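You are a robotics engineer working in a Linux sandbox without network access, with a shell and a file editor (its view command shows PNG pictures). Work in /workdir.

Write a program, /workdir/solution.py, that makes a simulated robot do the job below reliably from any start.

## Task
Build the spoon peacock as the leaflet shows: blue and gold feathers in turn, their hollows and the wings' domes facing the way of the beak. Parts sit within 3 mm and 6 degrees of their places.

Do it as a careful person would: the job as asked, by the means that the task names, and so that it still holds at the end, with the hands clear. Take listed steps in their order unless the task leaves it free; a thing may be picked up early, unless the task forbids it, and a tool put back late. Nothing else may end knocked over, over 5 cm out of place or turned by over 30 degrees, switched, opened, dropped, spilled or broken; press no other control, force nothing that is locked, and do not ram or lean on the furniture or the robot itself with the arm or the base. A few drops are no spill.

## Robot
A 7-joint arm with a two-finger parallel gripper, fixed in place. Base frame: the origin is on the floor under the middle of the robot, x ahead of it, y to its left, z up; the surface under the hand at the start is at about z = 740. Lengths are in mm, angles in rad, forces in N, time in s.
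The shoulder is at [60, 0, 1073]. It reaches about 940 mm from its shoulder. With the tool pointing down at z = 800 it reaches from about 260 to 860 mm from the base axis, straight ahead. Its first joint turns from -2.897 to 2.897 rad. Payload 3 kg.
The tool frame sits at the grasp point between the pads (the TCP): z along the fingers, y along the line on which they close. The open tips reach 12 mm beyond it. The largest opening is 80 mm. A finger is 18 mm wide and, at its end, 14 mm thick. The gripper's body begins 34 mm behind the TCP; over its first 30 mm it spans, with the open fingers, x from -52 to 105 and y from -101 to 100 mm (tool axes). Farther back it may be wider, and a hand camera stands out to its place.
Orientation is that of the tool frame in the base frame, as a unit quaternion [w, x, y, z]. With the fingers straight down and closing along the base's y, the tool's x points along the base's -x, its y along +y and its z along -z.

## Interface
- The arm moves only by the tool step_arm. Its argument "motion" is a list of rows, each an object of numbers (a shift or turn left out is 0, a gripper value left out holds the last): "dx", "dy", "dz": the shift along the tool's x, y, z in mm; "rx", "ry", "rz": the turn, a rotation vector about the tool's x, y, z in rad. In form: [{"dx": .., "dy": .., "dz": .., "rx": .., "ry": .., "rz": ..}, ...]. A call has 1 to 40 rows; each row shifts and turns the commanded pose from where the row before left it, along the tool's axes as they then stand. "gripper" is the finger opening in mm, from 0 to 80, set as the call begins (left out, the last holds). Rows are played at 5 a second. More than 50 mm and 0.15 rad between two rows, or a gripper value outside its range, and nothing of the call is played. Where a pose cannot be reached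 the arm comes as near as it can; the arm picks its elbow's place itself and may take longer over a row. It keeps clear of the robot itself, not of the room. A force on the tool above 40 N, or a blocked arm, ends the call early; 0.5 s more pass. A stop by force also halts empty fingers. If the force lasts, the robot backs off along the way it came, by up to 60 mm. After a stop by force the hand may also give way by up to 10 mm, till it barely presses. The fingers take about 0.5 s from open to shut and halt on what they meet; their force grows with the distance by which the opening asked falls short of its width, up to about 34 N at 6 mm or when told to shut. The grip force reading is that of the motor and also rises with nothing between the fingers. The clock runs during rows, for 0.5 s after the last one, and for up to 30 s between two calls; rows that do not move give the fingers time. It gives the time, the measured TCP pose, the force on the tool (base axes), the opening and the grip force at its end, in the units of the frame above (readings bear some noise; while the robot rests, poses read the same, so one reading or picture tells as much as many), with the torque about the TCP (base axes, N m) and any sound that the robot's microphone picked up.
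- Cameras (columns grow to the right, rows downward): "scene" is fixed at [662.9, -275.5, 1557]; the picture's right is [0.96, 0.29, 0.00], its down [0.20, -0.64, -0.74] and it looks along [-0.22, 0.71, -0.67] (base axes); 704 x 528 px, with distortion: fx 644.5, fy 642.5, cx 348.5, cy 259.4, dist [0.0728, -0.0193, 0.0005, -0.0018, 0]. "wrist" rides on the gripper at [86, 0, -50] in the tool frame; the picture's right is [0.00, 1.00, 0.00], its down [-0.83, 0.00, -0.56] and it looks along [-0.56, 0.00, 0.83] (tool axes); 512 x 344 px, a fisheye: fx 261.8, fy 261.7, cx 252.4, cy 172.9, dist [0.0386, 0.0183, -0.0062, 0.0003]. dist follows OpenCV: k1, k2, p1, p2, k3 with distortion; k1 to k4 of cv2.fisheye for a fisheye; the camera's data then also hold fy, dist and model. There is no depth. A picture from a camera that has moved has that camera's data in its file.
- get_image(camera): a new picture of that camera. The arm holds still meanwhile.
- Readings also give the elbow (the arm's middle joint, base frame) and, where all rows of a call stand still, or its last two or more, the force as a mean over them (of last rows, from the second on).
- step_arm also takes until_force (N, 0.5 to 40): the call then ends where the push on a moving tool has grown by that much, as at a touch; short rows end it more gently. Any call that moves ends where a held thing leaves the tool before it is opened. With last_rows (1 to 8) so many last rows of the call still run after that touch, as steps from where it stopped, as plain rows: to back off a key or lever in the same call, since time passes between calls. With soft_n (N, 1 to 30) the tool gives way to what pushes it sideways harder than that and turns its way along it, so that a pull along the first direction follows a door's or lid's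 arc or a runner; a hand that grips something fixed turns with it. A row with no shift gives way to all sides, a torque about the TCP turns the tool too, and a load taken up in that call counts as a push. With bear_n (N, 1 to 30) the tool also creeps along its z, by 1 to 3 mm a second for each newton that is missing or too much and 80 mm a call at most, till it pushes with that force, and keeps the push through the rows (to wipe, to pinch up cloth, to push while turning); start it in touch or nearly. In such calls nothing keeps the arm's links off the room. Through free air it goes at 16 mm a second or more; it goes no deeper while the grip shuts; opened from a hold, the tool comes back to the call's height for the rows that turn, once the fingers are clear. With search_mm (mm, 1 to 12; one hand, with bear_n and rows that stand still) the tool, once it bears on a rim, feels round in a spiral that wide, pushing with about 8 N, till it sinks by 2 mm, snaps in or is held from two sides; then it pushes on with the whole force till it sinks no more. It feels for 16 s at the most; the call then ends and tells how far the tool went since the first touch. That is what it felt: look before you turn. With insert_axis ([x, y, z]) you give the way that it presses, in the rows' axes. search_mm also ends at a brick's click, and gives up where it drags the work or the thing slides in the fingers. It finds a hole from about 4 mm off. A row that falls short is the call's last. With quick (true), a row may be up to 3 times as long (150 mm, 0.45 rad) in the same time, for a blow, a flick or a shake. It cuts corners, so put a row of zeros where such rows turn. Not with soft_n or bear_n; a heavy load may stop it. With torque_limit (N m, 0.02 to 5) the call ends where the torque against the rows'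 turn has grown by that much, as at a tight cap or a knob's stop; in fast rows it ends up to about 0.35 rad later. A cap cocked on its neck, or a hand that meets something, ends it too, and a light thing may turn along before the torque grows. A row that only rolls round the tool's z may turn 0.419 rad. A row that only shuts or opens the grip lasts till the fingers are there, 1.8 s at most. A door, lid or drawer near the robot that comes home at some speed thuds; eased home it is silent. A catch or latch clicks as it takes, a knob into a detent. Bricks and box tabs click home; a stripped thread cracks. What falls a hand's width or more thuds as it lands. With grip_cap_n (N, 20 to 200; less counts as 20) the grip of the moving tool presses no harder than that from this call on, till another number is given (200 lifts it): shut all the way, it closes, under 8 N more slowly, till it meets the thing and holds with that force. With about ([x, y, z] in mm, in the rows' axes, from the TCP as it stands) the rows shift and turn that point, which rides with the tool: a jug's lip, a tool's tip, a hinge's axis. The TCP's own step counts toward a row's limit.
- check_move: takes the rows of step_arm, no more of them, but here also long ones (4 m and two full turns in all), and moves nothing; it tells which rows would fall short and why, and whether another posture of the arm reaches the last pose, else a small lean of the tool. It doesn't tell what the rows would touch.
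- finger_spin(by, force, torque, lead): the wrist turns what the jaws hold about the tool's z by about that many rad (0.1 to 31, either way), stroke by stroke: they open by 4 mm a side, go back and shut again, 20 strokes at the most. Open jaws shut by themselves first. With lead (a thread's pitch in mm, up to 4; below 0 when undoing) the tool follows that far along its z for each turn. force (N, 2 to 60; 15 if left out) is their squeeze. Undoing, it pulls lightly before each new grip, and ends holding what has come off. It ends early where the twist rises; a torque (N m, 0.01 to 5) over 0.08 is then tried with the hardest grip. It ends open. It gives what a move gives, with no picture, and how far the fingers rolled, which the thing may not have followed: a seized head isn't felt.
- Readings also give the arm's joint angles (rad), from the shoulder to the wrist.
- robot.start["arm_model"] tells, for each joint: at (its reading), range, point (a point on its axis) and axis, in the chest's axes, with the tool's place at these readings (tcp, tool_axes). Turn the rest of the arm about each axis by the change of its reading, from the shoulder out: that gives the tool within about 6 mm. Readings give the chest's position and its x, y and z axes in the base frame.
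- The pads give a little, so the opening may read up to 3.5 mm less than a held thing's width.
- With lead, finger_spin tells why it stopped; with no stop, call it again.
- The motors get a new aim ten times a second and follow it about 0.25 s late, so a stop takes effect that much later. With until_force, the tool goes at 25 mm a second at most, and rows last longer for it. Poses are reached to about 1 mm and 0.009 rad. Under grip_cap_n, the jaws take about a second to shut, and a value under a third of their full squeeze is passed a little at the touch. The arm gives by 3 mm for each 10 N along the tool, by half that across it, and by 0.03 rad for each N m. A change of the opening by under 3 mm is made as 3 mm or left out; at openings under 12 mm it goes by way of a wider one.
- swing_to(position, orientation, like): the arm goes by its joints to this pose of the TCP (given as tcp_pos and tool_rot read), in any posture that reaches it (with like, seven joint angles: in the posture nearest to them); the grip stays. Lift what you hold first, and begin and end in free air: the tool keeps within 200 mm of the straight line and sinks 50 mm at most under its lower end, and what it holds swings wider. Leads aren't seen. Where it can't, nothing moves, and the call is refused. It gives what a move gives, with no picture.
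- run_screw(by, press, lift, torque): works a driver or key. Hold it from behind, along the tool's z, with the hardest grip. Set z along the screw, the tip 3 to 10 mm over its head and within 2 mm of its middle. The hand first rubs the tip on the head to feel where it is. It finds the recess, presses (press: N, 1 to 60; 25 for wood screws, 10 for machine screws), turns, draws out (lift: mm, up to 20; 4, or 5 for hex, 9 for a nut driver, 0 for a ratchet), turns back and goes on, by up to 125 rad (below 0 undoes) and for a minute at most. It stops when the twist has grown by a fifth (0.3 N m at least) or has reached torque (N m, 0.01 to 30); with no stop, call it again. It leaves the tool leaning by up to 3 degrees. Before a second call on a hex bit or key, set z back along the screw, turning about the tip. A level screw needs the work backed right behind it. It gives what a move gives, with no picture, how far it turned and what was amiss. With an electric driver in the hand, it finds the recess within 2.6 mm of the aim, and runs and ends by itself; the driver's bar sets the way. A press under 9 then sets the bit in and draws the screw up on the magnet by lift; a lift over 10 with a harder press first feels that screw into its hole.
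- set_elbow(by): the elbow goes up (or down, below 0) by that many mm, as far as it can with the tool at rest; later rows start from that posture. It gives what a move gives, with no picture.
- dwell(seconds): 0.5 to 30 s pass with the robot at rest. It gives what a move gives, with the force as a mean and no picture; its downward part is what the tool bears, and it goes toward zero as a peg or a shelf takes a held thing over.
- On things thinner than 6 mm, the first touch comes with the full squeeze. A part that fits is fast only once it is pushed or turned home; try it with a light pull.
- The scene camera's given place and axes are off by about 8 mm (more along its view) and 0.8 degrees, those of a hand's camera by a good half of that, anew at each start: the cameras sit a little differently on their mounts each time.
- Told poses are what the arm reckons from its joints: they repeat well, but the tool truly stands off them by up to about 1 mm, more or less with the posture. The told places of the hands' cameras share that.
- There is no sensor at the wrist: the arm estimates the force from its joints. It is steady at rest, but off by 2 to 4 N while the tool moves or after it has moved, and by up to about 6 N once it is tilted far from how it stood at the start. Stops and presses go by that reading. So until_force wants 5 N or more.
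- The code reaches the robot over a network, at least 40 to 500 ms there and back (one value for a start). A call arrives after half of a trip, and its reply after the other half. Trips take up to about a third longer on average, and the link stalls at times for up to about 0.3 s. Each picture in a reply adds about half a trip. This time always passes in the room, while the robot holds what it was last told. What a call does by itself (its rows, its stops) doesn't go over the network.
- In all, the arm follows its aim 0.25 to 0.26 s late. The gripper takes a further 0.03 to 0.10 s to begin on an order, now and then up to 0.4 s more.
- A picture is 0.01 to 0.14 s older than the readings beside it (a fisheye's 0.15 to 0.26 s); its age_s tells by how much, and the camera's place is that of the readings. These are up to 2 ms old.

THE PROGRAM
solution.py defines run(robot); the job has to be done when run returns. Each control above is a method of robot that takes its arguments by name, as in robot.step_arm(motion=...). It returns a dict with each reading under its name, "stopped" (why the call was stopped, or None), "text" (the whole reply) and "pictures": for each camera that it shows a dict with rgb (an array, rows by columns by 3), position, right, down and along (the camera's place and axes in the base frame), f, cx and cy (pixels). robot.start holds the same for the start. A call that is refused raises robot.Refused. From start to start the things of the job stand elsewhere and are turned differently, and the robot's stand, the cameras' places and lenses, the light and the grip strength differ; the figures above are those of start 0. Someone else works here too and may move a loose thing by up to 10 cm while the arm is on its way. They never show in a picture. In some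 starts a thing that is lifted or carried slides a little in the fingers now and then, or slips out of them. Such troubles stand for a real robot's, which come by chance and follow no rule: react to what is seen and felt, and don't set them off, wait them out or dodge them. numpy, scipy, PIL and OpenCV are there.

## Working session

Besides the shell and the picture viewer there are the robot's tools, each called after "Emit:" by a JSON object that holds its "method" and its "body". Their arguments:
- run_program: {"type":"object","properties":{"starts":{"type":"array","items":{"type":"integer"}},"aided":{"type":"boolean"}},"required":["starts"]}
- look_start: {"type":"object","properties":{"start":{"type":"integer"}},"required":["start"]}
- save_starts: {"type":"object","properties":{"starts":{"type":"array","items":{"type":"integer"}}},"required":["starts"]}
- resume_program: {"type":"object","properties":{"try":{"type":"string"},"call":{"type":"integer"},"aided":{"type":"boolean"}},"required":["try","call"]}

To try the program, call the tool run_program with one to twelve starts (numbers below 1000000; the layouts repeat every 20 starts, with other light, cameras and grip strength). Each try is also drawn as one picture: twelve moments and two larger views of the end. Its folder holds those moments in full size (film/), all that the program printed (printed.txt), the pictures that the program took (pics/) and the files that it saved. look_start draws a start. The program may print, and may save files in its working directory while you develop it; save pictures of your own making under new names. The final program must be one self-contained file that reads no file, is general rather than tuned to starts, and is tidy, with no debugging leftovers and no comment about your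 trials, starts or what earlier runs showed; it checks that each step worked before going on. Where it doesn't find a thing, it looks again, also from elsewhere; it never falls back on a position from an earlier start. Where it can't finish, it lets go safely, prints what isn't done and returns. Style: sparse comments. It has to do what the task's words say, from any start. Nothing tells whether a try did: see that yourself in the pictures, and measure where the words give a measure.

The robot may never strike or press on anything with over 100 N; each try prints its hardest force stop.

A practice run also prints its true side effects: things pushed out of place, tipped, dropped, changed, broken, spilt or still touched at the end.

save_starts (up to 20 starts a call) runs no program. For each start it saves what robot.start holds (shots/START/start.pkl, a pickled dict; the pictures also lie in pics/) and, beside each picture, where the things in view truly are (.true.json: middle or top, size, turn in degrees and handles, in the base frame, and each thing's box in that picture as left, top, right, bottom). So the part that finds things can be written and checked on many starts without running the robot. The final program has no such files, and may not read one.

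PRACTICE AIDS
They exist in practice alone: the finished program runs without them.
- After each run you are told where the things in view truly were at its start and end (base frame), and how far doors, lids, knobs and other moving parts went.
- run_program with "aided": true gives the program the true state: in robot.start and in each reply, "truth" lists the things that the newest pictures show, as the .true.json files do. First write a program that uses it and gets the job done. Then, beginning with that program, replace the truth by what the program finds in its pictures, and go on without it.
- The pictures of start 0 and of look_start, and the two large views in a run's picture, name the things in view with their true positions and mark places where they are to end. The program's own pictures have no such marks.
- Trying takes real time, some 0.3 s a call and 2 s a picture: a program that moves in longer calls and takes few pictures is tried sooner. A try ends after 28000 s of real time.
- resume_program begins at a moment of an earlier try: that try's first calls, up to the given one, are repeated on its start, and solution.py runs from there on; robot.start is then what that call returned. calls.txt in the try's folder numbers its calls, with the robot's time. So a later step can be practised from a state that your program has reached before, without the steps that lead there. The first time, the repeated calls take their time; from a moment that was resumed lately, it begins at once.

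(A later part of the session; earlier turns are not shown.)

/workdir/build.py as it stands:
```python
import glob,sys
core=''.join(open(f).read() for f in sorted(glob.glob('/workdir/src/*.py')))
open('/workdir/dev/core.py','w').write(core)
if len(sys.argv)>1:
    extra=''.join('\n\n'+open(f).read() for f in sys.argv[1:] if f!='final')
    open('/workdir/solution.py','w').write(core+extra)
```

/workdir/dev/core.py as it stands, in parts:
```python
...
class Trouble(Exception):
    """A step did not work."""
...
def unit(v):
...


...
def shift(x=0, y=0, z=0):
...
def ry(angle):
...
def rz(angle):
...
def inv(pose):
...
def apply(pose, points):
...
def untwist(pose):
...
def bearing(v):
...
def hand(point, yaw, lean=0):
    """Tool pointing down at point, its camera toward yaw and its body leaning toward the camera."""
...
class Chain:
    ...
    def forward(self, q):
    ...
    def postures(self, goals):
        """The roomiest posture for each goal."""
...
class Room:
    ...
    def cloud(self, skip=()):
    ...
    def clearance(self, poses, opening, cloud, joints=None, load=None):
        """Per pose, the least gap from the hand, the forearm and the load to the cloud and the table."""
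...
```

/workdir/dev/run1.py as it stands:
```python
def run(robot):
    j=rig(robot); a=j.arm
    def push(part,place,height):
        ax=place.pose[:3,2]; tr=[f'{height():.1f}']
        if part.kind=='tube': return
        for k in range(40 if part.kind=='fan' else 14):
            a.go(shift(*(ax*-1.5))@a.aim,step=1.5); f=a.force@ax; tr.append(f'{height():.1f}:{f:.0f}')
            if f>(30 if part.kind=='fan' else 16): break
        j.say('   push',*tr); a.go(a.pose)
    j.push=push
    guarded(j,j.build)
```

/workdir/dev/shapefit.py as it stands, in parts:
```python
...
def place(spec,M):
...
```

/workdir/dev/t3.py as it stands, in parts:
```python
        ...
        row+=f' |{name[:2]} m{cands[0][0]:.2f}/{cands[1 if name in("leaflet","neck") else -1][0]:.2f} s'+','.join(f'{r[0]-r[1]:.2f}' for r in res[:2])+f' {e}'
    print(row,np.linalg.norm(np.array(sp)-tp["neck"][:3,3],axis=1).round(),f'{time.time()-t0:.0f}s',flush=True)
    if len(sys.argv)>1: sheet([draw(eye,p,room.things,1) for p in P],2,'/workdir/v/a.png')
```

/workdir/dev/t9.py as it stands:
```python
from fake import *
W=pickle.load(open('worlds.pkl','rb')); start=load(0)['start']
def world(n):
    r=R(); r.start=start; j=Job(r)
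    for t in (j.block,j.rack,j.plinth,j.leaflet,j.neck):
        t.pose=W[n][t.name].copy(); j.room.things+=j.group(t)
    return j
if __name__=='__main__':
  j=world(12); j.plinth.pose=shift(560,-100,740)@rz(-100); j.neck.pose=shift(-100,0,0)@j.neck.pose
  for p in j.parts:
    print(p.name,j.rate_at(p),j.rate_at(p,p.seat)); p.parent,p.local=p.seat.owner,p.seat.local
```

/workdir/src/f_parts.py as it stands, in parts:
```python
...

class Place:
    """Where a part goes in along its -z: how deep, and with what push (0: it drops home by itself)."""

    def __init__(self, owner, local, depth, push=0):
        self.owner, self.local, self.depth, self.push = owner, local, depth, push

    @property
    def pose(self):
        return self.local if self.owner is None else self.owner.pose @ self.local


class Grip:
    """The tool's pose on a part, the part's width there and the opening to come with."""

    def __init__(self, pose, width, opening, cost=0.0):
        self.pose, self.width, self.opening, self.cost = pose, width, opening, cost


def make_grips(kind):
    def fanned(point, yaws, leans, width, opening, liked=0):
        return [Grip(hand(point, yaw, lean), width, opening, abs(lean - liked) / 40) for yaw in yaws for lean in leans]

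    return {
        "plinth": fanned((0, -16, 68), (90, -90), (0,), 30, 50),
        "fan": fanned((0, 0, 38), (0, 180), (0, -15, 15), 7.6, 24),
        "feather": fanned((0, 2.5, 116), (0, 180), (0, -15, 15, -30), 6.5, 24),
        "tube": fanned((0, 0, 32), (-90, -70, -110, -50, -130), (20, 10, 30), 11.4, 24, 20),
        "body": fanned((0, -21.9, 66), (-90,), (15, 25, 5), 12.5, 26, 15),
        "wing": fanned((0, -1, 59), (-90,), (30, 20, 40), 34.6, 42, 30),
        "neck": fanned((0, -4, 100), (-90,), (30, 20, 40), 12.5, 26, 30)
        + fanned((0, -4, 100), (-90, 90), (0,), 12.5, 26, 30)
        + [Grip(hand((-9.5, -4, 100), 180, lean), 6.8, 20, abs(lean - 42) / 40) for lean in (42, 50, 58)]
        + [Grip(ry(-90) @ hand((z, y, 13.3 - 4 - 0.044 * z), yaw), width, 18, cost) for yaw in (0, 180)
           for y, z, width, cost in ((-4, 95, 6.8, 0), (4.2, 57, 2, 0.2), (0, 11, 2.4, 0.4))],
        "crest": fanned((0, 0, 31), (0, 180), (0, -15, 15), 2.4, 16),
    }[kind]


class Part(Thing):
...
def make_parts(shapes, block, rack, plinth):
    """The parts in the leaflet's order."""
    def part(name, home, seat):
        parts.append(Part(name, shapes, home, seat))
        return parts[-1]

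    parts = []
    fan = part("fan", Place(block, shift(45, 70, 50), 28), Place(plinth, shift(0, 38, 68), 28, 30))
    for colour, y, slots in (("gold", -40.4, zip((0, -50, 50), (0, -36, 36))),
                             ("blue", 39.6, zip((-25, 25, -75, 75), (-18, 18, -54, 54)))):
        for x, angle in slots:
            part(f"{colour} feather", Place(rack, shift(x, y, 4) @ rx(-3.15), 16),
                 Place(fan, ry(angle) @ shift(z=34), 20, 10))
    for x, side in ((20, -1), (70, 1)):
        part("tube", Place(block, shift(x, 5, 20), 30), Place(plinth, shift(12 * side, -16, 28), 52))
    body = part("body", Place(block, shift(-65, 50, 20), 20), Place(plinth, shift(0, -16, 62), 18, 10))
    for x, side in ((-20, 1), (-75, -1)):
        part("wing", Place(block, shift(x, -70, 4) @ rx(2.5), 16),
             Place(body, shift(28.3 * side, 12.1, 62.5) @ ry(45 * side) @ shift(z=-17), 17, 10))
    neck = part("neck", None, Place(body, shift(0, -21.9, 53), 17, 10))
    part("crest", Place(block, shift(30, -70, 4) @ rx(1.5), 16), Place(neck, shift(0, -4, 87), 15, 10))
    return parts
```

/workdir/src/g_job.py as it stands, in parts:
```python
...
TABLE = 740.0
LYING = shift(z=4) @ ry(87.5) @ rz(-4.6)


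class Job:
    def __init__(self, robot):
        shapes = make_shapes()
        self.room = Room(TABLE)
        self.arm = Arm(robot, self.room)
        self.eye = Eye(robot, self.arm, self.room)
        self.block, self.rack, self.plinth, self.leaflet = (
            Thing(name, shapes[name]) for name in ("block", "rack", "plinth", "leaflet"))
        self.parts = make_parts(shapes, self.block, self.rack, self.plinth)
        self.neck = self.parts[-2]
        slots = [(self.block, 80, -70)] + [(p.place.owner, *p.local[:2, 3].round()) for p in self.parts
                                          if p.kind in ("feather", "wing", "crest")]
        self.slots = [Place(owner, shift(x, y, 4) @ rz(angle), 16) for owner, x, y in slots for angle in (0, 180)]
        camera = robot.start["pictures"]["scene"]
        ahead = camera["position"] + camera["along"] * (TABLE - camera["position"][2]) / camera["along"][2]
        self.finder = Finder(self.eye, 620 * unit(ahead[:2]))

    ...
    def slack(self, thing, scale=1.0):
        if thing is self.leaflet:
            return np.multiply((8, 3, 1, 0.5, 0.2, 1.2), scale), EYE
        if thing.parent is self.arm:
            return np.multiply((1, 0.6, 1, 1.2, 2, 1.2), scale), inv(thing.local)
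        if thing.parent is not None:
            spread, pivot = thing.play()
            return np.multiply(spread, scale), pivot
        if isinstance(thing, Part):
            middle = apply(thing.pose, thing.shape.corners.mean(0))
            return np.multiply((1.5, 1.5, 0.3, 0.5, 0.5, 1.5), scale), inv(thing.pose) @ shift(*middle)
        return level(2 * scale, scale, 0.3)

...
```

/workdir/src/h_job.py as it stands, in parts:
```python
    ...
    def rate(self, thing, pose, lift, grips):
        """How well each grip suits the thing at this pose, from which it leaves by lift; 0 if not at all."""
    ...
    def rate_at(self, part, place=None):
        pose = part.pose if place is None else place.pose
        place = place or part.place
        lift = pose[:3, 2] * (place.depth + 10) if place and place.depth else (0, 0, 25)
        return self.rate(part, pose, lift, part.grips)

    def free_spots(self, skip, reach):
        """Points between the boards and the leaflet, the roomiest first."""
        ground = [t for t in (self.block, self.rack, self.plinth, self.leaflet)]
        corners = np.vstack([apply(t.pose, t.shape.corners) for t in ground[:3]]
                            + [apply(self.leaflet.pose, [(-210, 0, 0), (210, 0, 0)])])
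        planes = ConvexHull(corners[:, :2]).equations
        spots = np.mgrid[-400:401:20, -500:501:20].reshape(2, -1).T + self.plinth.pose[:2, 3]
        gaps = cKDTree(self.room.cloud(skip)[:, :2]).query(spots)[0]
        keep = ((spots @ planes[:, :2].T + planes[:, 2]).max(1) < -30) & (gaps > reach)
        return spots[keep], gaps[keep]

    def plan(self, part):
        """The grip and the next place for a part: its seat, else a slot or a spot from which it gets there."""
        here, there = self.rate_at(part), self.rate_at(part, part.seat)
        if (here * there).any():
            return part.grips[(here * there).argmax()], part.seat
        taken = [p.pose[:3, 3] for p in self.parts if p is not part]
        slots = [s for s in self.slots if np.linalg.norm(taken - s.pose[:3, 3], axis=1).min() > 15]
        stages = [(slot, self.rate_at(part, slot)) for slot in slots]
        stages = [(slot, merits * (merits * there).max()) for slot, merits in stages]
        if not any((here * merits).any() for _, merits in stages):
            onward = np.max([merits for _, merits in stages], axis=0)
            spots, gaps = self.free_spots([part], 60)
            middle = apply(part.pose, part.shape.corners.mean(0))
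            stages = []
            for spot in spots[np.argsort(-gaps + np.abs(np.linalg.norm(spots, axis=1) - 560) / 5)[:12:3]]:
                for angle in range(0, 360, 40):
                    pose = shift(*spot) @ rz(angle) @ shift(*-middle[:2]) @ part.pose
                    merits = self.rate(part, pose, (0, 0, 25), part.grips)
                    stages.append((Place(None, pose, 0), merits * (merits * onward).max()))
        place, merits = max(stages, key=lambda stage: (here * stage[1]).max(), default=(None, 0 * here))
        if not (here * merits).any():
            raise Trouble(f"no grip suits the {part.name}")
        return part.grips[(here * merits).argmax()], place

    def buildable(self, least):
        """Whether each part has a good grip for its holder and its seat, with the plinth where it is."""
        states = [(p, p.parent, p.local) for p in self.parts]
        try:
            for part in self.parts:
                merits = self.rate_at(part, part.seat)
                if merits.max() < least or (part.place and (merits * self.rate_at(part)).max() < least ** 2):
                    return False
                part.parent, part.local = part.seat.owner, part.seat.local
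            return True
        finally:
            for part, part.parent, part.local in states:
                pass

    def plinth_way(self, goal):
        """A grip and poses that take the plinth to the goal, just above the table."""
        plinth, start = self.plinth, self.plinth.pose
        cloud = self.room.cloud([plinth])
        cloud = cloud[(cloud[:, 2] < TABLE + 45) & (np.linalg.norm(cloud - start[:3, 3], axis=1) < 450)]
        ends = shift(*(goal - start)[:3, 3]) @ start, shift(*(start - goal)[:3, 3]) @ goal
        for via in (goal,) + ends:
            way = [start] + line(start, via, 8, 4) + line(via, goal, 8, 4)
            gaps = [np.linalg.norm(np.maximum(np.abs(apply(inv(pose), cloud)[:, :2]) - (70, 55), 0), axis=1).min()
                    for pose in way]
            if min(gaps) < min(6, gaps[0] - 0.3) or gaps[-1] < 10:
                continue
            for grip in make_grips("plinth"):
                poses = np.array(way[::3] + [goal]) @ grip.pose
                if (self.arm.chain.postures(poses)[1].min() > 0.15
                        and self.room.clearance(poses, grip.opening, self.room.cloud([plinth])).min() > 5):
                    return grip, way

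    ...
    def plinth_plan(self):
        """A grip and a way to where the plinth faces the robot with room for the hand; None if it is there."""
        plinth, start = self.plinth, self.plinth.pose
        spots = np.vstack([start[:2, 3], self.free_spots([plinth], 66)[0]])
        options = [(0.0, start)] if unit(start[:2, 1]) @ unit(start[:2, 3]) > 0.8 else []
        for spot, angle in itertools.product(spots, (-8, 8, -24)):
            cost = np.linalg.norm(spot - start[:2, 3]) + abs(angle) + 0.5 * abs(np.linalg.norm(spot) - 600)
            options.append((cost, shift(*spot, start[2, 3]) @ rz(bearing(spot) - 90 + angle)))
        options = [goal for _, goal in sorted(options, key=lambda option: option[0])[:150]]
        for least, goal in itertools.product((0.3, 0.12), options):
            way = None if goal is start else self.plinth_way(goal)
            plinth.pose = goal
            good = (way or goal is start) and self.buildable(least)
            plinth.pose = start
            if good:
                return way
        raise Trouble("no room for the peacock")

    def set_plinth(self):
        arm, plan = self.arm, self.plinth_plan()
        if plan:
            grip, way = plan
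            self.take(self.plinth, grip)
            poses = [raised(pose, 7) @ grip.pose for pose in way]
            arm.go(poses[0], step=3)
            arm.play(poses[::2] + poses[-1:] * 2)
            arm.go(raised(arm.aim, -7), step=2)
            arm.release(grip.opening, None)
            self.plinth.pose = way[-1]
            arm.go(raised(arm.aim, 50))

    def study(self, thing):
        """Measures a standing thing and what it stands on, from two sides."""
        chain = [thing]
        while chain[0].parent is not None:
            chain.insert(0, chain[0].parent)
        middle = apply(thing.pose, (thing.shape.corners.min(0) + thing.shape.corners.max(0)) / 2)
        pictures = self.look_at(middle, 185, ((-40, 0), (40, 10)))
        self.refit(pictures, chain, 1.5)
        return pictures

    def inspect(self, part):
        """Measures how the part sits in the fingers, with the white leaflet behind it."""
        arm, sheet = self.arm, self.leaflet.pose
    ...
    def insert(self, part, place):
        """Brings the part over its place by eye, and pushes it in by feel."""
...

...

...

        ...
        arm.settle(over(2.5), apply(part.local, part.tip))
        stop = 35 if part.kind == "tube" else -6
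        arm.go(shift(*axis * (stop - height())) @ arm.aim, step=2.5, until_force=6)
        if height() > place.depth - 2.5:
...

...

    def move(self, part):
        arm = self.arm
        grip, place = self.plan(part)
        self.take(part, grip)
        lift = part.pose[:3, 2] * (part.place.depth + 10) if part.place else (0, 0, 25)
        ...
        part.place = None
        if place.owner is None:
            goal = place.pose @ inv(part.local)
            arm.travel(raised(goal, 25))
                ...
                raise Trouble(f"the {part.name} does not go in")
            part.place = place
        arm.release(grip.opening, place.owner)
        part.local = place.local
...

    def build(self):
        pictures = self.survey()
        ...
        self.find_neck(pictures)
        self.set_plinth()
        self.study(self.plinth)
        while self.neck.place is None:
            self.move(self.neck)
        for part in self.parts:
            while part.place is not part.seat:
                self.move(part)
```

```bash
cd /workdir && python - <<'E'
s=open('/workdir/src/f_parts.py').read()
s=s.replace('''    """Where a part goes in along its -z: how deep, and with what push (0: it drops home by itself)."""

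    def __init__(self, owner, local, depth, push=0):
        self.owner, self.local, self.depth, self.push = owner, local, depth, push
''','''    """Where a part goes in along its -z: how deep, with what push, and how far it is left to drop."""

    def __init__(self, owner, local, depth, push=0, drop=0):
        self.owner, self.local, self.depth, self.push, self.drop = owner, local, depth, push, drop
''')
s=s.replace("-16, 28), 52))","-16, 28), 52, drop=30))")
open('/workdir/src/f_parts.py','w').write(s)
s=open('/workdir/src/h_job.py').read()
s=s.replace('''        pose = part.pose if place is None else place.pose
''','''        pose = part.pose if place is None else place.pose @ shift(z=place.drop)
''')
s=s.replace('''        stop = 35 if part.kind == "tube" else -6
''','''        stop = place.drop or -6
''')
open('/workdir/src/h_job.py','w').write(s)
E
cat > dev/t10.py <<'E'
from t9 import *
for n in (range(20) if len(sys.argv)<2 else map(int,sys.argv[1:])):
    j=world(n); t0=time.time(); row=f'{n:2d} '
    try:
        p0=j.plinth.pose; plan=j.plinth_plan()
        if plan: j.plinth.pose=plan[1][-1]
        P=j.plinth.pose; row+=f'move {np.linalg.norm((P-p0)[:2,3]):3.0f} r{np.hypot(*P[:2,3]):.0f} rel{(bearing(P[:,1])-bearing(P[:,3])+180)%360-180:4.0f} {time.time()-t0:.0f}s |'
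        def move(p):
            global row
            g,pl=j.plan(p); k=p.grips.index(g); row+=f' {p.kind[0]}{k}:{min(j.rate_at(p)[k],j.rate_at(p,pl)[k])*10:.0f}'+('' if pl is p.seat else f'>{pl.owner.name[0] if pl.owner else "T"}')
            p.parent,p.local,p.place=pl.owner,pl.local,(pl if pl.owner else None)
        while j.neck.place is None: move(j.neck)
        for p in j.parts:
            while p.place is not p.seat: move(p)
    except Trouble as e: row+=' !! '+str(e)
    print(row,f'{time.time()-t0:.0f}s',flush=True)
E
python build.py; cd dev; timeout 550 python t10.py
```

```text
 0 move  20 r540 rel   8 17s | !! no grip suits the neck 19s
 1 move   0 r579 rel   8 2s | n5:1>b f0:10 f4:8 f0:8 f4:9 f0:10 f0:10 f0:10 f4:8 t3:5 t7:6>r t3:5 b2:9 w0:5 w0:10 n4:5 c0:7 6s
 2 move  28 r568 rel   8 10s | !! no grip suits the neck 11s
 3 move   0 r628 rel   8 2s | !! no grip suits the neck 3s
 4 move   0 r689 rel   8 1s | n5:4>b f0:10 f0:10 f0:10 f0:10 f0:10 f0:10 f0:10 f1:8 t3:5 t7:6>r t3:5 b0:9 w0:1 w2:6 n1:5 c0:7 5s
 5 move   0 r598 rel   8 2s | !! no grip suits the neck 4s
 6 move   0 r698 rel   8 1s | !! no grip suits the neck 3s
 7  !! no room for the peacock 16s
 8 move   0 r723 rel   8 1s | !! no grip suits the neck 3s
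 9 move   0 r634 rel  -8 23s | n5:6>b f0:10 f0:3 f5:2 f4:4 f0:7 f4:8 f0:6 f4:9 t5:3 t7:5>r t8:3 b2:9 w0:5 w0:10 n4:7 c0:7 26s
10  !! no room for the peacock 154s
11 move   0 r596 rel   8 2s | n5:6>b f0:10 f0:10 f0:10 f0:10 f0:10 f0:6 f0:10 f1:5 t3:4 t10:6>r t3:4 b2:9 w0:4 w0:7 n4:6 c3:6 5s
12 move  72 r459 rel  -8 62s | !! no grip suits the neck 64s
13 move  20 r554 rel   8 5s | n7:5>b f0:10 f0:10 f0:10 f0:6 f0:10 f0:10 f0:10 f0:10 t3:4 t7:6>r t3:4 b2:8 w0:2 w0:2 n4:6 c0:7 8s
14 move   0 r599 rel   8 2s | n7:1>T n5:3 f0:10 f0:10 f0:10 f4:7 f0:10 f0:10 f0:10 f1:7 t3:4 t3:4 b2:9 w0:3 w0:3 c3:7 6s
15 move  45 r552 rel   8 7s | !! no grip suits the neck 9s
16 move   0 r730 rel   8 1s | n5:5 f1:5 f0:10 f0:10 f0:9 f0:5 f1:4 f0:5 f3:4 t3:6 t3:5 b0:10 w0:5 w1:8 c0:7 3s
17 move   0 r692 rel  -8 1s | !! no grip suits the neck 2s
18  !! no room for the peacock 115s
19 move  28 r646 rel   8 6s | !! no grip suits the neck 7s
```

```bash
cd /workdir && python - <<'E'
s=open('/workdir/src/h_job.py').read()
old=s[s.index("    def plan("):s.index("    def plinth_way(")]
new='''    def plan(self, part):
        """The grip and the next place for a part: its seat, else a slot or a board from which it gets there."""
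        here, onward = self.rate_at(part), self.rate_at(part, part.seat)
        stages = [(part.seat, onward)]
        for places in (self.free_slots, self.layovers, None):
            place, merits = max(stages, key=lambda stage: (here * stage[1]).max(), default=(None, 0 * here))
            if (here * merits).max() > 0.01:
                return part.grips[(here * merits).argmax()], place
            if places is None:
                raise Trouble(f"no grip suits the {part.name}")
            stages = [(place, self.rate_at(part, place)) for place in places(part)]
            stages = [(place, merits * np.sqrt((merits * onward).max())) for place, merits in stages]
            onward = np.max([merits for _, merits in stages] + [0 * here], axis=0)

    def free_slots(self, part):
        taken = [p.pose[:3, 3] for p in self.parts if p is not part]
        return [slot for slot in self.slots if part.kind in ("feather", "wing", "neck", "crest")
                and np.linalg.norm(taken - slot.pose[:3, 3], axis=1).min() > 15]

    def layovers(self, part):
        """Places on top of the boards where the part could lie as it does now."""
        points = apply(part.pose, part.shape.corners)
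        lying = shift(*-points.mean(0)[:2], -points[:, 2].min()) @ part.pose
        return [Place(board, shift(z=20) @ rz(angle) @ lying, 0)
                for board in (self.rack, self.block) for angle in range(0, 360, 30)]

    def buildable(self, least):
        """Whether each part has a good grip where it waits and at its seat, with the plinth where it is."""
        states = [(p, p.parent, p.local) for p in self.parts]
        good = True
        for part in self.parts:
            if part.place is not part.seat:
                good = self.rate_at(part).max() > least / 2 and self.rate_at(part, part.seat).max() > least
                self.why = part.name, self.parts.index(part)
            if not good:
                break
            part.parent, part.local = part.seat.owner, part.seat.local
        for part, parent, local in states:
            part.parent, part.local = parent, local
        return good

'''
s=s.replace(old,new)
s=s.replace('''        while self.neck.place is None:
            self.move(self.neck)
''','')
s=s.replace("        if place.owner is None:\n","        if not place.depth:\n")
open('/workdir/src/h_job.py','w').write(s)
s=open('/workdir/src/f_parts.py').read()
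s=s.replace("        return self.local if self.owner is None else self.owner.pose @ self.local\n","        return self.owner.pose @ self.local\n")
open('/workdir/src/f_parts.py','w').write(s)
s=open('/workdir/dev/t10.py').read()
s=s.replace("        while j.neck.place is None: move(j.neck)\n","").replace("(pl if pl.owner else None)","(pl if pl.depth else None)").replace('''pl.owner.name[0] if pl.owner else "T"''','''pl.owner.name[0] if pl.depth else pl.owner.name[0].upper()''')
s=s.replace("    try:\n","    why={}; b=j.buildable\n    def b2(l):\n        r=b(l)\n        if not r: why[j.why[1]]=why.get(j.why[1],0)+1\n        if sum(why.values())>25: raise Trouble('slow')\n        return r\n    j.buildable=b2\n    try:\n").replace("print(row,","print(row,why,")
open('/workdir/dev/t10.py','w').write(s)
E
python build.py; cd dev; (timeout 550 python t10.py 0 1 2 3 4 5 6 7 8 9 >a.txt & timeout 550 python t10.py 10 11 12 13 14 15 16 17 18 19 > b.txt; wait); cat a.txt b.txt
```

```text
 0 move  20 r540 rel   8 19s | f0:10 f0:10 f0:10 f0:10 f0:10 f0:10 f0:10 f0:10 t3:4 t3:4 b2:5 w0:2 w1:5 n7:4>r n3:7 c0:7 {9: 14, 10: 9, 12: 1} 22s
 1  !! slow {9: 12, 13: 10, 6: 3, 10: 1} 21s
 2  !! slow {7: 21, 9: 4, 11: 1} 12s
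 3 move  20 r639 rel   8 12s | f0:10 f0:10 f0:10 f0:10 f0:10 f1:6 f0:10 f1:4 t3:4 t3:4 b0:8 w0:5 w2:9 n6:5>b n4:6 c0:7 {9: 9, 13: 5, 7: 1} 15s
 4  !! slow {6: 8, 11: 15, 9: 3} 17s
 5 move   0 r598 rel   8 2s | f0:10 f4:9 f0:9 f4:10 f0:10 f0:10 f0:10 f4:10 t3:5 t3:5 b2:9 w0:5 w0:10 n10:3>R n5:7>r n1:7 c0:7 {9: 1} 6s
 6 move   0 r698 rel   8 1s | f0:10 f0:10 f0:10 f0:9 f0:10 f0:10 f0:10 f1:8 t3:5 t3:5 b0:10 w0:5 w0:10 n5:5>r n1:9 c3:7 {6: 1} 4s
 7  !! slow {0: 26} 1s
 8 move   0 r723 rel   8 1s | f0:9 f0:10 f0:10 f0:10 f0:10 f0:10 f0:10 f1:4 t3:6 t3:5 b0:6 w0:4 w0:6 n5:5>r n1:9 c0:7 {6: 1} 5s
 9 move   0 r634 rel   8 2s | f0:10 f4:3 f5:2 f4:4 f0:7 f4:8 f0:6 f6:5 t3:4 t3:5 b2:9 w0:5 w0:10 n5:6>r n1:7 c3:7 {9: 2} 5s
10  !! slow {9: 8, 11: 12, 8: 4, 7: 1, 3: 1} 19s
11 move   0 r596 rel   8 2s | f0:10 f0:10 f0:10 f0:10 f0:10 f0:6 f0:10 f1:5 t3:4 t3:4 b2:9 w0:4 w0:7 n5:6>r n1:8 c3:6 {9: 1} 5s
12  !! slow {8: 26} 15s
13 move  20 r551 rel   8 6s | f0:10 f0:10 f0:10 f5:4 f0:10 f0:10 f0:10 f0:10 t3:4 t3:4 b2:8 w0:2 w1:4 n7:5>r n3:7 c0:7 {9: 4, 12: 2, 13: 1} 9s
14  !! slow {9: 16, 13: 4, 10: 2, 12: 2, 7: 2} 18s
15  !! slow {9: 16, 7: 6, 13: 2, 11: 1, 12: 1} 17s
16 move   0 r730 rel   8 1s | f1:5 f0:10 f0:10 f0:9 f0:5 f1:4 f0:5 f3:4 t3:6 t3:5 b0:10 w0:5 w1:8 n7:2>r n1:9 c0:7 {6: 1} 4s
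17  !! slow {13: 13, 9: 7, 6: 4, 10: 2} 19s
18  !! slow {7: 12, 9: 8, 8: 2, 10: 2, 11: 2} 17s
19  !! slow {9: 7, 7: 8, 10: 2, 11: 6, 6: 2, 8: 1} 18s
```

```bash
cd /workdir && python - <<'E'
s=open('/workdir/src/f_parts.py').read()
s=s.replace("52, drop=30","52, drop=36").replace("fanned((0, 0, 32), (-90,","fanned((0, 0, 33), (-90,")
s=s.replace('''"fan": fanned((0, 0, 38), (0, 180), (0, -15, 15), 7.6, 24),''','''"fan": fanned((0, 0, 38), (0, 180), (0, -15, 15, -30, -45, -58), 7.6, 24),''')
open('/workdir/src/f_parts.py','w').write(s)
E
cat > dev/t11.py <<'E'
from t9 import *
def detail(j,part,place):
    pose=part.pose if place is None else place.pose@shift(z=place.drop); place=place or part.place
    lift=pose[:3,2]*(place.depth+10) if place and place.depth else (0,0,25); out=[]
    for g in part.grips:
        G=np.array([pose@g.pose,pose@g.pose@shift(z=-45),shift(*lift)@pose@g.pose]); q,room=j.arm.chain.postures(G); J=j.arm.chain.forward(q)[2]
        gaps={t.name:0 for t in j.room.things}
        best=min(((j.room.clearance(G,g.opening,apply(t.pose,t.shape.skin),J).min(),t.name) for t in j.room.things if t is not part))
        out.append(f'{room.min():.2f}/{best[0]:.0f}{best[1][:3]}')
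    return ' '.join(out[:9])
if __name__=='__main__':
  for n,idx in ((7,[0]),(2,[7]),(4,[6,11]),(10,[11,8]),(12,[8]),(18,[7,11]),(19,[7,11])):
    j=world(n); c=j.plinth.pose[:3,3]; j.plinth.pose=shift(*c)@rz(bearing(c)-90)
    for k,p in enumerate(j.parts):
        if k in idx: print(n,k,p.name,'\n  pick',detail(j,p,None),'\n  seat',detail(j,p,p.seat))
        p.parent,p.local=p.seat.owner,p.seat.local
E
python build.py; cd dev; python t11.py
```

```text
7 0 fan 
  pick -1.00/42tub -1.00/36bod -1.00/42tub -1.00/21bod 0.29/9bod 0.36/0bod -1.00/42tub -1.00/42tub -1.00/17bod 
  seat 1.03/27pli 1.01/25pli 1.02/25pli 0.96/24pli 0.89/24pli 0.80/25pli 0.53/27pli 0.75/25pli 0.33/25pli
2 7 blue feather 
  pick 1.02/0blu 1.16/0blu 0.92/0blu 1.10/0blu 0.14/0blu 0.37/0blu 0.00/0blu 0.74/-15gol 
  seat 1.15/22gol 1.14/16gol 0.99/20gol 1.05/5gol 1.15/22gol 0.99/20gol 1.14/24gol 0.83/19gol
4 6 blue feather 
  pick 0.93/39blu 1.03/60blo 0.88/18blu 1.15/60blo 0.24/60blo 0.53/60blo 0.09/60blo 0.87/60blo 
  seat 0.30/22gol -1.00/20gol 0.58/24gol -1.00/19gol 0.03/22gol 0.09/16gol -1.00/20gol 0.16/5gol
4 11 wing 
  pick 0.10/1win 0.26/0win -1.00/1win 
  seat 0.95/17gol 1.06/7gol 0.88/27blu
10 8 tube 
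  pick 0.32/10win 0.16/6bod 0.05/7cre 0.43/10tub 0.34/12tub 0.45/4cre 0.25/0bod 0.08/0bod -1.00/0bod 
  seat 0.14/5pli 0.24/6pli 0.12/4pli 0.21/4pli 0.26/0blu 0.10/6pli 0.32/8pli 0.34/4blu -1.00/8pli
10 11 wing 
  pick -1.00/1win 0.03/0win 0.14/1win 
  seat 0.35/17gol 0.44/7gol 0.28/27blu
12 8 tube 
  pick 0.78/10win 0.76/6bod 0.82/7cre 0.89/10tub 0.89/12tub 0.92/4cre 0.48/0bod 0.59/0bod 0.66/0bod 
  seat 0.01/5pli 0.02/6pli -1.00/4pli 0.07/4pli 0.07/0blu -1.00/6pli 0.07/8pli 0.07/4blu 0.04/8pli
18 7 blue feather 
  pick 0.55/0blu 0.66/0blu 0.49/0blu 0.80/0blu 0.01/0blu 0.45/0blu -1.00/0blu 0.47/0blu 
  seat 0.94/15bod 0.84/16gol 1.03/12bod 0.75/5gol 0.94/22gol 1.04/20gol 0.84/24gol 1.01/19gol
18 11 wing 
  pick 0.04/1win 0.31/0win -1.00/1win 
  seat 0.36/17gol 0.45/7gol 0.28/27blu
19 7 blue feather 
  pick 1.03/0blu 1.11/0blu 1.00/0blu 1.16/0blu 0.34/0blu 0.61/0blu 0.17/0blu 0.90/0blu 
  seat 0.99/22gol 1.10/16gol 0.86/4bod 1.17/5gol 0.99/22gol 0.86/20gol 1.10/24gol 0.69/19gol
19 11 wing 
  pick 0.09/1win 0.30/0win -1.00/1win 
  seat 0.79/17gol 0.89/7gol 0.71/27blu
```

```bash
cd /workdir && python - <<'E'
s=open('/workdir/src/f_parts.py').read()
s=s.replace('''"wing": fanned((0, -1, 59), (-90,), (30, 20, 40), 34.6, 42, 30),''','''"wing": fanned((0, -1, 60), (-90,), (30, 40), 34.6, 41, 30) + fanned((0, -1, 62.5), (-90,), (22, 17), 34, 41, 30),''')
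s=s.replace("zip((0, -50, 50), (0, -36, 36))","zip((-50, 0, 50), (-36, 0, 36))").replace("zip((-25, 25, -75, 75), (-18, 18, -54, 54))","zip((-75, -25, 25, 75), (-54, -18, 18, 54))")
open('/workdir/src/f_parts.py','w').write(s)
s=open('/workdir/src/h_job.py').read()
old=s[s.index("    def buildable("):s.index("    def plinth_way(")]
new='''    def foresee(self, part):
        """Ratings of the part's grips where it waits and at its seat, once the parts before it are in."""
        states = [(p, p.parent, p.local) for p in self.parts[:self.parts.index(part)]]
        for earlier, _, _ in states:
            earlier.parent, earlier.local = earlier.seat.owner, earlier.seat.local
        ratings = self.rate_at(part), self.rate_at(part, part.seat)
        for earlier, parent, local in states:
            earlier.parent, earlier.local = parent, local
        return ratings

    def suits(self, part, least):
        here, there = self.foresee(part)
        if part is self.neck:
            return there.max() > least and (here.any() or self.rate_at(part).any())
        return (there * (here > least / 3)).max() > least

'''
s=s.replace(old,new)
old=s[s.index("        spots = np.vstack([start[:2, 3], self.free_spots"):s.index("    def set_plinth(")]
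new='''        options = [(0.0, start)] if unit(start[:2, 1]) @ unit(start[:2, 3]) > 0.8 else []
        for spot, angle in itertools.product([start[:2, 3], *self.free_spots([plinth], 66)], (-8, 8, -24, 24)):
            reach = np.linalg.norm(spot)
            cost = np.linalg.norm(spot - start[:2, 3]) + abs(angle + 3) + 2 * max(0, abs(reach - 620) - 70)
            options.append((cost, shift(*spot, start[2, 3]) @ rz(bearing(spot) - 90 + angle)))
        options = [goal for _, goal in sorted(options, key=lambda option: option[0])[:160]]
        checks = self.parts[::-1]
        for least, goal in itertools.product((0.3, 0.12), options):
            way = None if goal is start else self.plinth_way(goal)
            if way or goal is start:
                plinth.pose = goal
                hindrance = next((part for part in checks if not self.suits(part, least)), None)
                plinth.pose = start
                if hindrance is None:
                    return way
                checks.sort(key=lambda part: part is not hindrance)
                self.why.append(self.parts.index(hindrance))
        raise Trouble("no room for the peacock")

    def parking(self, part):
        """A grip, and a place on the table where the part can still be reached when its turn comes."""
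        start, here, best = part.pose, self.rate_at(part), (0, None, None)
        middle = apply(start, part.shape.corners.mean(0))[:2]
        spots = self.free_spots([part], 62)
        away = np.linalg.norm(spots - self.plinth.pose[:2, 3], axis=1).clip(0, 240)
        for spot in spots[np.argsort(np.abs(np.linalg.norm(spots, axis=1) - 560) / 3 - away)[:40:4]]:
            for angle in range(0, 360, 45):
                part.pose = shift(*spot) @ rz(angle) @ shift(*-middle) @ start
                merits = here * self.rate_at(part) * self.foresee(part)[0].max()
                if merits.max() > best[0]:
                    best = merits.max(), part.grips[merits.argmax()], Place(None, part.pose, 0)
            if best[0] > 0.1:
                break
        part.pose = start
        if not best[0]:
            raise Trouble(f"no place to lay the {part.name} aside")
        return best[1:]

'''
s=s.replace(old,new)
old=s[s.index("    def free_spots("):s.index("    def plan(")]
new='''    def free_spots(self, skip, reach):
        """Points among the things on the table that have nothing within reach."""
        corners = [apply(t.pose, t.shape.corners) for t in (self.block, self.rack, self.plinth)]
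        corners.append(apply(self.leaflet.pose, [(-210, 0, 0), (210, 0, 0)]))
        planes = ConvexHull(np.vstack(corners)[:, :2]).equations
        spots = np.mgrid[-400:401:20, -500:501:20].reshape(2, -1).T + self.plinth.pose[:2, 3]
        gaps = cKDTree(self.room.cloud(skip)[:, :2]).query(spots)[0]
        return spots[((spots @ planes[:, :2].T + planes[:, 2]).max(1) < -20) & (gaps > reach)]

'''
s=s.replace(old,new)
s=s.replace('''    def move(self, part):
        arm = self.arm
        grip, place = self.plan(part)
''','''    def move(self, part, grip, place):
        arm = self.arm
''')
s=s.replace('''        self.set_plinth()
        self.study(self.plinth)
''','''        self.order_feathers()
        self.set_plinth()
        self.study(self.plinth)
        if self.foresee(self.neck)[0].max() < 0.15:
            self.move(self.neck, *self.parking(self.neck))
''').replace("                self.move(part)\n","                self.move(part, *self.plan(part))\n")
s=s.replace('''    def build(self):''','''    def order_feathers(self):
        """Of each colour, those nearest to the plinth go first, before the tail grows over them."""
        for run in (slice(1, 4), slice(4, 8)):
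            self.parts[run] = sorted(self.parts[run], key=lambda p: np.linalg.norm((p.pose - self.plinth.pose)[:2, 3]))

    def build(self):''')
s=s.replace("            part.place = place\n","            part.place = place\n")
open('/workdir/src/h_job.py','w').write(s)
s=open('/workdir/src/f_parts.py').read()
s=s.replace("        return self.owner.pose @ self.local\n","        return self.local if self.owner is None else self.owner.pose @ self.local\n")
open('/workdir/src/f_parts.py','w').write(s)
s=open('/workdir/src/g_job.py').read()
s=s.replace("        self.neck = self.parts[-2]\n","        self.neck = self.parts[-2]\n        self.why = []\n")
open('/workdir/src/g_job.py','w').write(s)
E
cat > dev/t10.py <<'E'
from t9 import *
import collections
for n in (range(20) if len(sys.argv)<2 else map(int,sys.argv[1:])):
    j=world(n); t0=time.time(); row=f'{n:2d} '; j.order_feathers()
    try:
        p0=j.plinth.pose; plan=j.plinth_plan()
        if plan: j.plinth.pose=plan[1][-1]
        P=j.plinth.pose; row+=f'mv{np.linalg.norm((P-p0)[:2,3]):3.0f} r{np.hypot(*P[:2,3]):.0f} {(bearing(P[:,1])-bearing(P[:,3])+180)%360-180:3.0f} {time.time()-t0:.0f}s|'
        def move(p,g,pl):
            global row
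            k=p.grips.index(g); v=min(j.rate_at(p)[k],j.rate_at(p,pl)[k])
            if v<.35 or p.kind=='neck': row+=f' {p.kind[:2]}{k}:{v*10:.0f}'+('' if pl is p.seat else f'>{pl.owner.name[0] if pl.depth else pl.owner.name[0].upper() if pl.owner else "T"}')
            p.parent,p.local,p.place=pl.owner,pl.local,(pl if pl.depth else None)
        if j.foresee(j.neck)[0].max()<.15: move(j.neck,*j.parking(j.neck))
        for p in j.parts:
            while p.place is not p.seat: move(p,*j.plan(p))
    except Trouble as e: row+=' !! '+str(e)
    print(row,dict(collections.Counter(j.why)),f'{time.time()-t0:.0f}s',flush=True)
E
cat > dev/t10.sh <<'E'
cd /workdir; python build.py; cd dev; (timeout 550 python t10.py 0 1 2 3 4 5 6 7 8 9 >a.txt & timeout 550 python t10.py 10 11 12 13 14 15 16 17 18 19 > b.txt; wait); cat a.txt b.txt
E
bash dev/t10.sh
```

```text
 0 mv  0 r554  -7 1s| wi0:2 ne7:4>b ne4:7 {} 4s
 1 mv  0 r579  -8 1s| ne7:1>T ne5:5>r ne1:6 {} 9s
 2  !! no room for the peacock {13: 234} 32s
 3 mv  0 r628   8 2s| ne10:5>T fe4:3 ne7:5>b ne4:6 {10: 2} 14s
 4 mv  0 r689   8 2s| wi2:3 ne5:4>r ne1:9 {7: 2} 5s
 5 mv  0 r598  -8 1s| ne10:3>R ne5:7>r ne1:7 {} 6s
 6 mv 20 r684  -8 2s| ne5:5>r ne1:9 {7: 2} 5s
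 7 mv 20 r684  -8 1s| ne5:6>r ne1:9 {10: 1} 5s
 8 mv  0 r723   8 5s| ne5:5>r ne1:9 {10: 24, 7: 2, 4: 1} 8s
 9 mv  0 r634 -29 1s| fe0:3 fe2:2 ne5:6>r ne0:8 {} 4s
10  !! no room for the peacock {12: 226} 18s
11 mv  0 r596  -8 1s| ne5:6>r ne1:8 {} 5s
12  !! no room for the peacock {13: 136, 12: 3, 10: 3} 28s
13 mv 20 r551  -8 1s| ne7:5>T wi2:3 ne6:5>b ne4:7 {} 11s
14 mv  0 r599   8 1s| !! no place to lay the neck aside {12: 2} 11s
15  !! no room for the peacock {13: 114} 21s
16 mv 63 r671  -8 3s| !! no place to lay the neck aside {10: 10, 7: 2} 13s
17  !! no room for the peacock {13: 266} 36s
18 mv 40 r543 -24 2s| wi2:3 ne5:5>r ne3:7 {10: 5, 4: 1} 6s
19 mv 20 r659  -8 2s| wi2:3 ne5:6>r ne1:9 {10: 1} 5s
```

```bash
cd /workdir/dev && sed -i "s/return ' '.join(out\[:9\])/return ' '.join(out[5:] if part.kind=='neck' else out[:9])/" t11.py && cat > t12.py <<'E'
from t11 import *
for n in (2,12,15,17,14,16):
    j=world(n); c=j.plinth.pose[:3,3]; print(n,untwist(j.neck.pose)[:3],'r',np.hypot(*j.neck.pose[:2,3]).round(),detail(j,j.neck,None), len(j.free_spots([j.neck],62)))
j=world(10); w=j.parts[11:13]
for p in w: print(np.hypot(*p.pose[:2,3]),detail(j,p,None))
g=w[1].grips[2]; G=w[1].pose@g.pose; print(j.arm.chain.postures([G,G@shift(z=-45),G@shift(z=-20)]))
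E
python t12.py
```

```text
2 [303.17  33.6  745.71] r 305.0 0.75/-1blo 0.65/-1blo 0.54/-1blo 0.19/-3blo 0.10/-2blo -1.00/-0blo 0.19/-3blo 0.10/-2blo -1.00/-0blo 5
12 [ 552.61 -238.17  742.52] r 602.0 0.55/0pli 0.56/0pli 0.31/0pli 0.46/-2blo 0.54/-3blo 0.68/-3blo 0.44/-2blo 0.52/-3blo 0.67/-3blo 36
15 [572.91 259.04 742.39] r 629.0 0.44/-11lea 0.71/0lea 0.81/0lea 0.22/-1blo 0.27/-2blo 0.32/-3blo 0.76/-1blo 0.61/-2blo 0.52/-3blo 28
17 [736.99 356.5  744.8 ] r 819.0 -1.00/-46lea -1.00/-18lea -1.00/0lea -1.00/-0blo -1.00/-1blo 0.47/0blo -1.00/-0blo -1.00/-1blo 0.47/0blo 91
14 [665.85 118.61 743.24] r 676.0 -1.00/2blo -1.00/2blo 0.11/2blo 0.78/-0blo 0.91/-1blo 1.02/-1blo 0.71/-0blo 0.70/-1blo 0.70/-1blo 90
16 [545.75 174.31 744.19] r 573.0 1.01/1blo 1.01/1blo 0.94/1blo 0.53/-1blo 0.46/-1blo 0.44/-1blo 0.41/-1blo 0.35/-1blo 0.35/-1blo 40
422.88431024455 -1.00/1win 0.14/2win 0.01/1win 0.04/1win
405.39757975623775 -1.00/1win 0.04/2win -1.00/1win -1.00/1win
(array([[ 0.44,  0.3 ,  0.04,  3.02, -0.2 , -0.58, -0.11],
       [ 0.41,  0.03, -0.01,  3.04, -0.36, -0.44, -0.01],
       [ 0.44,  0.19,  0.01,  3.04, -0.26, -0.54, -0.07]]), array([-1., -1., -1.]))
```

```bash
cd /workdir && python - <<'E'
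s=open('/workdir/src/f_parts.py').read()
s=s.replace('''        + [Grip(ry(-90) @ hand((z, y, 13.3 - 4 - 0.044 * z), yaw), width, 18, cost) for yaw in (0, 180)
           for y, z, width, cost in ((-4, 95, 6.8, 0), (4.2, 57, 2, 0.2), (0, 11, 2.4, 0.4))],''',
'''        + [Grip(inv(LYING) @ hand((x, y, 13.8 + abs(lean) / 9), yaw, lean), width, 16, cost + abs(lean) / 40)
           for x, y, width, cost in ((95, -4, 6.8, 0), (57, 4.2, 2, 0.2), (11, 0, 2.4, 0.4))
           for yaw in (0, 180) for lean in (0, -25)],''')
s=s.replace('''fanned((0, -1, 62.5), (-90,), (22, 17), 34, 41, 30),''','''fanned((0, -1, 62.5), (-90,), (22,), 34, 41, 30)
        + fanned((0, -3.7, 60), (0, 180), (0,), 8.5, 24),''')
s=s.replace('''class Place:''','''LYING = shift(z=4) @ ry(87.5) @ rz(-4.6)  # the neck on its side


class Place:''')
open('/workdir/src/f_parts.py','w').write(s)
s=open('/workdir/src/g_job.py').read()
s=s.replace("LYING = shift(z=4) @ ry(87.5) @ rz(-4.6)\n","")
s=s.replace('''        if thing.parent is not None:
            spread''','''        if isinstance(thing, Part) and thing.place:
            spread''')
s=s.replace("(1.5, 1.5, 0.3, 0.5, 0.5, 1.5)","(1.5, 1.5, 0, 0, 0, 1.5)")
open('/workdir/src/g_job.py','w').write(s)
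s=open('/workdir/src/h_job.py').read()
old=s[s.index("        stages = [(part.seat, onward)]"):s.index("    def free_slots(")]
new='''        options = [(here * onward, part.seat)]
        for places in (self.free_slots, self.layovers):
            if max(merits.max() for merits, _ in options) < 0.08:
                stages = [(self.rate_at(part, place), place) for place in places(part)]
                stages = [(merits * 0.7 * np.sqrt((merits * onward).max()), place) for merits, place in stages]
                onward = np.max([merits for merits, _ in stages] + [0 * here], axis=0)
                options += [(here * merits, place) for merits, place in stages]
        merits, place = max(options, key=lambda option: option[0].max())
        if not merits.any():
            raise Trouble(f"no grip suits the {part.name}")
        return part.grips[merits.argmax()], place

'''
s=s.replace(old,new)
s=s.replace('''        if part is self.neck:
            return there.max() > least and (here.any() or self.rate_at(part).any())
        return (there * (here > least / 3)).max() > least
''','''        return there.max() > least and (here.max() > least / 3 or part is self.neck and self.rate_at(part).any())
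''')
open('/workdir/src/h_job.py','w').write(s)
s=open('/workdir/dev/t9.py').read()
s=s.replace("    return j\n","    c=apply(j.neck.pose,(0,0,60)); N=rz(bearing(j.neck.pose[:,2]))@LYING; j.neck.pose=shift(*(c-apply(N,(0,0,60)))[:2],740)@N\n    return j\n")
open('/workdir/dev/t9.py','w').write(s)
E
bash dev/t10.sh
```

```text
 0 mv  0 r554  -7 1s| wi0:2 ne8:6>r ne4:7 {} 5s
 1 mv  0 r579  -8 1s| ne17:4>R ne5:8>r ne1:6 {} 9s
 2 mv  0 r589 -14 1s| wi2:2 ne7:5>b ne4:7 {} 5s
 3 mv  0 r628   8 2s| ne8:6>T fe4:3 ne8:6>b ne1:9 {10: 2} 7s
 4 mv  0 r689   8 2s| wi2:3 ne5:4>r ne1:9 {7: 2} 6s
 5 mv  0 r598  -8 1s| ne12:3>r ne3:7 {} 5s
 6 mv 20 r684  -8 2s| ne5:5>r ne1:9 {7: 2} 6s
 7 mv 20 r684  -8 2s| ne5:6>r ne1:9 {10: 1} 5s
 8 mv  0 r723   8 5s| ne8:6>r ne1:9 {10: 24, 7: 2, 4: 1} 9s
 9 mv  0 r634 -29 1s| fe0:3 fe2:2 ne8:6>b ne0:10 {} 5s
10 mv 57 r550  -8 1s| wi1:1 wi4:2>r ne5:6>r ne3:7 {} 6s
11 mv  0 r596  -8 1s| ne8:6>r ne1:8 {} 5s
12 mv100 r477  -8 5s| tu0:2 tu3:3 bo2:3 ne17:4>B ne5:6>b ne4:4 {10: 17, 11: 2, 12: 4} 12s
13 mv 20 r551  -8 1s| wi2:3 ne11:5>b ne4:7 {} 5s
14 mv  0 r599   8 2s| wi0:3 ne8:6>r ne2:4 {12: 2} 6s
15 mv  0 r589 -31 1s| ne10:6>T ne8:4>r ne0:9 {} 8s
16 mv 63 r671  -8 3s| ne8:6>r ne1:9 {10: 10, 7: 2} 7s
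17 mv  0 r692  -8 1s| ne13:4>T ne8:6>r ne1:9 {} 7s
18 mv 40 r543 -24 3s| wi2:3 ne5:5>r ne3:7 {10: 5, 4: 1} 7s
19 mv 20 r659  -8 2s| wi2:3 ne5:6>r ne1:9 {10: 1} 6s
```

```bash
cd /workdir && python - <<'E'
s=open('/workdir/src/f_parts.py').read()
s=s.replace('''    def __init__(self, pose, width, opening, cost=0.0):
        self.pose, self.width, self.opening, self.cost = pose, width, opening, cost
''','''    def __init__(self, pose, width, opening, cost=0.0, true=True):
        self.pose, self.width, self.opening, self.cost, self.true = pose, width, opening, cost, true
''')
s=s.replace("cost + abs(lean) / 40)\n           for x, y","cost + abs(lean) / 40, False)\n           for x, y")
open('/workdir/src/f_parts.py','w').write(s)
s=open('/workdir/src/h_job.py').read()
s=s.replace('''        lift = pose[:3, 2] * (place.depth + 10) if place and place.depth else (0, 0, 25)
        return self.rate(part, pose, lift, part.grips)
''','''        if place and place.depth:
            return self.rate(part, pose, pose[:3, 2] * (place.depth + 10), part.grips) * [g.true for g in part.grips]
        return self.rate(part, pose, (0, 0, 25), part.grips)
''')
open('/workdir/src/h_job.py','w').write(s)
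E
bash dev/t10.sh | cut -c1-90; python build.py dev/dbg.py dev/run1.py
```

```text
 0 mv  0 r554  -7 1s| wi0:2 ne7:4>b ne4:7 {} 5s
 1 mv  0 r579  -8 1s| ne17:4>R ne5:8>r ne1:6 {} 9s
 2 mv  0 r589 -14 1s| wi2:2 ne7:5>b ne4:7 {} 5s
 3 mv  0 r628   8 2s| ne8:6>T fe4:3 ne8:6>B ne5:7>r ne1:9 {10: 2} 12s
 4 mv  0 r689   8 2s| wi2:3 ne5:4>r ne1:9 {7: 2} 7s
 5 mv  0 r598  -8 1s| ne10:4>R ne5:8>r ne1:7 {} 9s
 6 mv 20 r684  -8 2s| ne5:5>r ne1:9 {7: 2} 6s
 7 mv 20 r684  -8 2s| ne5:6>r ne1:9 {10: 1} 6s
 8 mv  0 r723   8 6s| ne5:6>r ne1:9 {10: 24, 7: 2, 4: 1} 11s
 9 mv  0 r634 -29 1s| fe0:3 fe2:2 ne5:6>r ne0:8 {} 6s
10 mv 57 r550  -8 1s| wi1:1 wi4:2>r ne5:6>r ne3:7 {} 6s
11 mv  0 r596  -8 1s| ne5:6>r ne1:8 {} 5s
12 mv100 r477  -8 5s| tu0:2 tu3:3 bo2:3 ne17:4>B ne5:6>b ne4:4 {10: 17, 11: 2, 12: 4} 13s
13 mv 20 r551  -8 1s| wi2:3 ne10:4>B ne5:7>b ne4:7 {} 10s
14 mv  0 r599   8 2s| wi0:3 ne8:6>R ne5:7>r ne3:7 {12: 2} 9s
15 mv  0 r589 -31 1s| ne10:6>T ne10:6>R ne5:7>r ne0:9 {} 12s
16 mv 63 r671  -8 3s| ne10:6>R ne5:7>r ne1:7 {10: 10, 7: 2} 13s
17 mv  0 r692  -8 2s| ne13:4>T ne6:5>r ne1:9 {} 9s
18 mv 40 r543 -24 3s| wi2:3 ne5:5>r ne3:7 {10: 5, 4: 1} 9s
19 mv 20 r659  -8 2s| wi2:3 ne5:6>r ne1:9 {10: 1} 9s
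```

Emit:
{"method": "run_program", "body": {"starts": [31], "aided": true}}

```text
start 31: the program ran to its end; ended at 468 s after 325 calls; force stops 0; side effects: peacock feather is still touched; picture: runs/019_start31/film.png
truly, at the start (base frame, mm): peacock plinth middle [484.0, 347.0, 780.0], turned -139.0 degrees; tail fan middle [635.0, 140.0, 803.0], turned -45.0 degrees; blue feather middle [337.0, 624.0, 812.0], turned -67.0 degrees; gold feather middle [273.0, 570.0, 812.0], turned -67.0 degrees; blue feather middle [356.0, 578.0, 812.0], turned -67.0 degrees; gold feather middle [293.0, 524.0, 812.0], turned -67.0 degrees; blue feather middle [376.0, 532.0, 812.0], turned -67.0 degrees; gold feather middle [312.0, 478.0, 812.0], turned -67.0 degrees; blue feather middle [396.0, 486.0, 812.0], turned -67.0 degrees; leg tube middle [571.0, 112.0, 777.0], turned -45.0 degrees; leg tube middle [606.0, 76.0, 777.0], turned -45.0 degrees; peacock body middle [543.0, 204.0, 795.0], turned -45.0 degrees; wing middle [447.0, 123.0, 785.0], turned -45.0 degrees; wing middle [486.0, 84.0, 785.0], turned -45.0 degrees; peacock neck middle [682.0, 23.0, 747.0], turned 177.0 degrees; crest middle [524.0, 51.0, 769.0], turned -45.0 degrees
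truly, at the end (base frame, mm): peacock plinth middle [493.0, 336.0, 780.0], turned -64.0 degrees; tail fan middle [528.0, 353.0, 821.0], turned -64.0 degrees; gold feather middle [533.0, 417.0, 744.0], turned -136.0 degrees; gold feather middle [534.0, 353.0, 910.0], turned -64.0 degrees; gold feather middle [567.0, 273.0, 864.0], turned -64.0 degrees; blue feather middle [582.0, 434.0, 939.0], turned -143.0 degrees; leg tube middle [571.0, 112.0, 777.0], turned -45.0 degrees; leg tube middle [606.0, 76.0, 777.0], turned -45.0 degrees; peacock body middle [543.0, 204.0, 795.0], turned -45.0 degrees; wing middle [447.0, 123.0, 785.0], turned -45.0 degrees; wing middle [485.0, 84.0, 785.0], turned -45.0 degrees; peacock neck middle [682.0, 23.0, 747.0], turned 177.0 degrees; crest middle [524.0, 52.0, 769.0], turned -45.0 degrees; feather block middle [582.0, 488.0, 842.0], turned -144.0 degrees; leaflet middle [739.0, 561.0, 873.0], turned -53.0 degrees; parts block middle [553.0, 122.0, 765.0], turned -45.0 degrees
         ~^^^^^^^^
  File "solution.py", line 1212, in insert
    arm.travel(over(28))
    ~~~~~~~~~~^^^^^^^^^^
  File "solution.py", line 452, in travel
    top, across, posture = self.route(goal)
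                           ~~~~~~~~~~^^^^^^
  File "solution.py", line 449, in route
    raise Trouble("no clear way")
<run_path>.Trouble: no clear way

real 309 pictures 65
```

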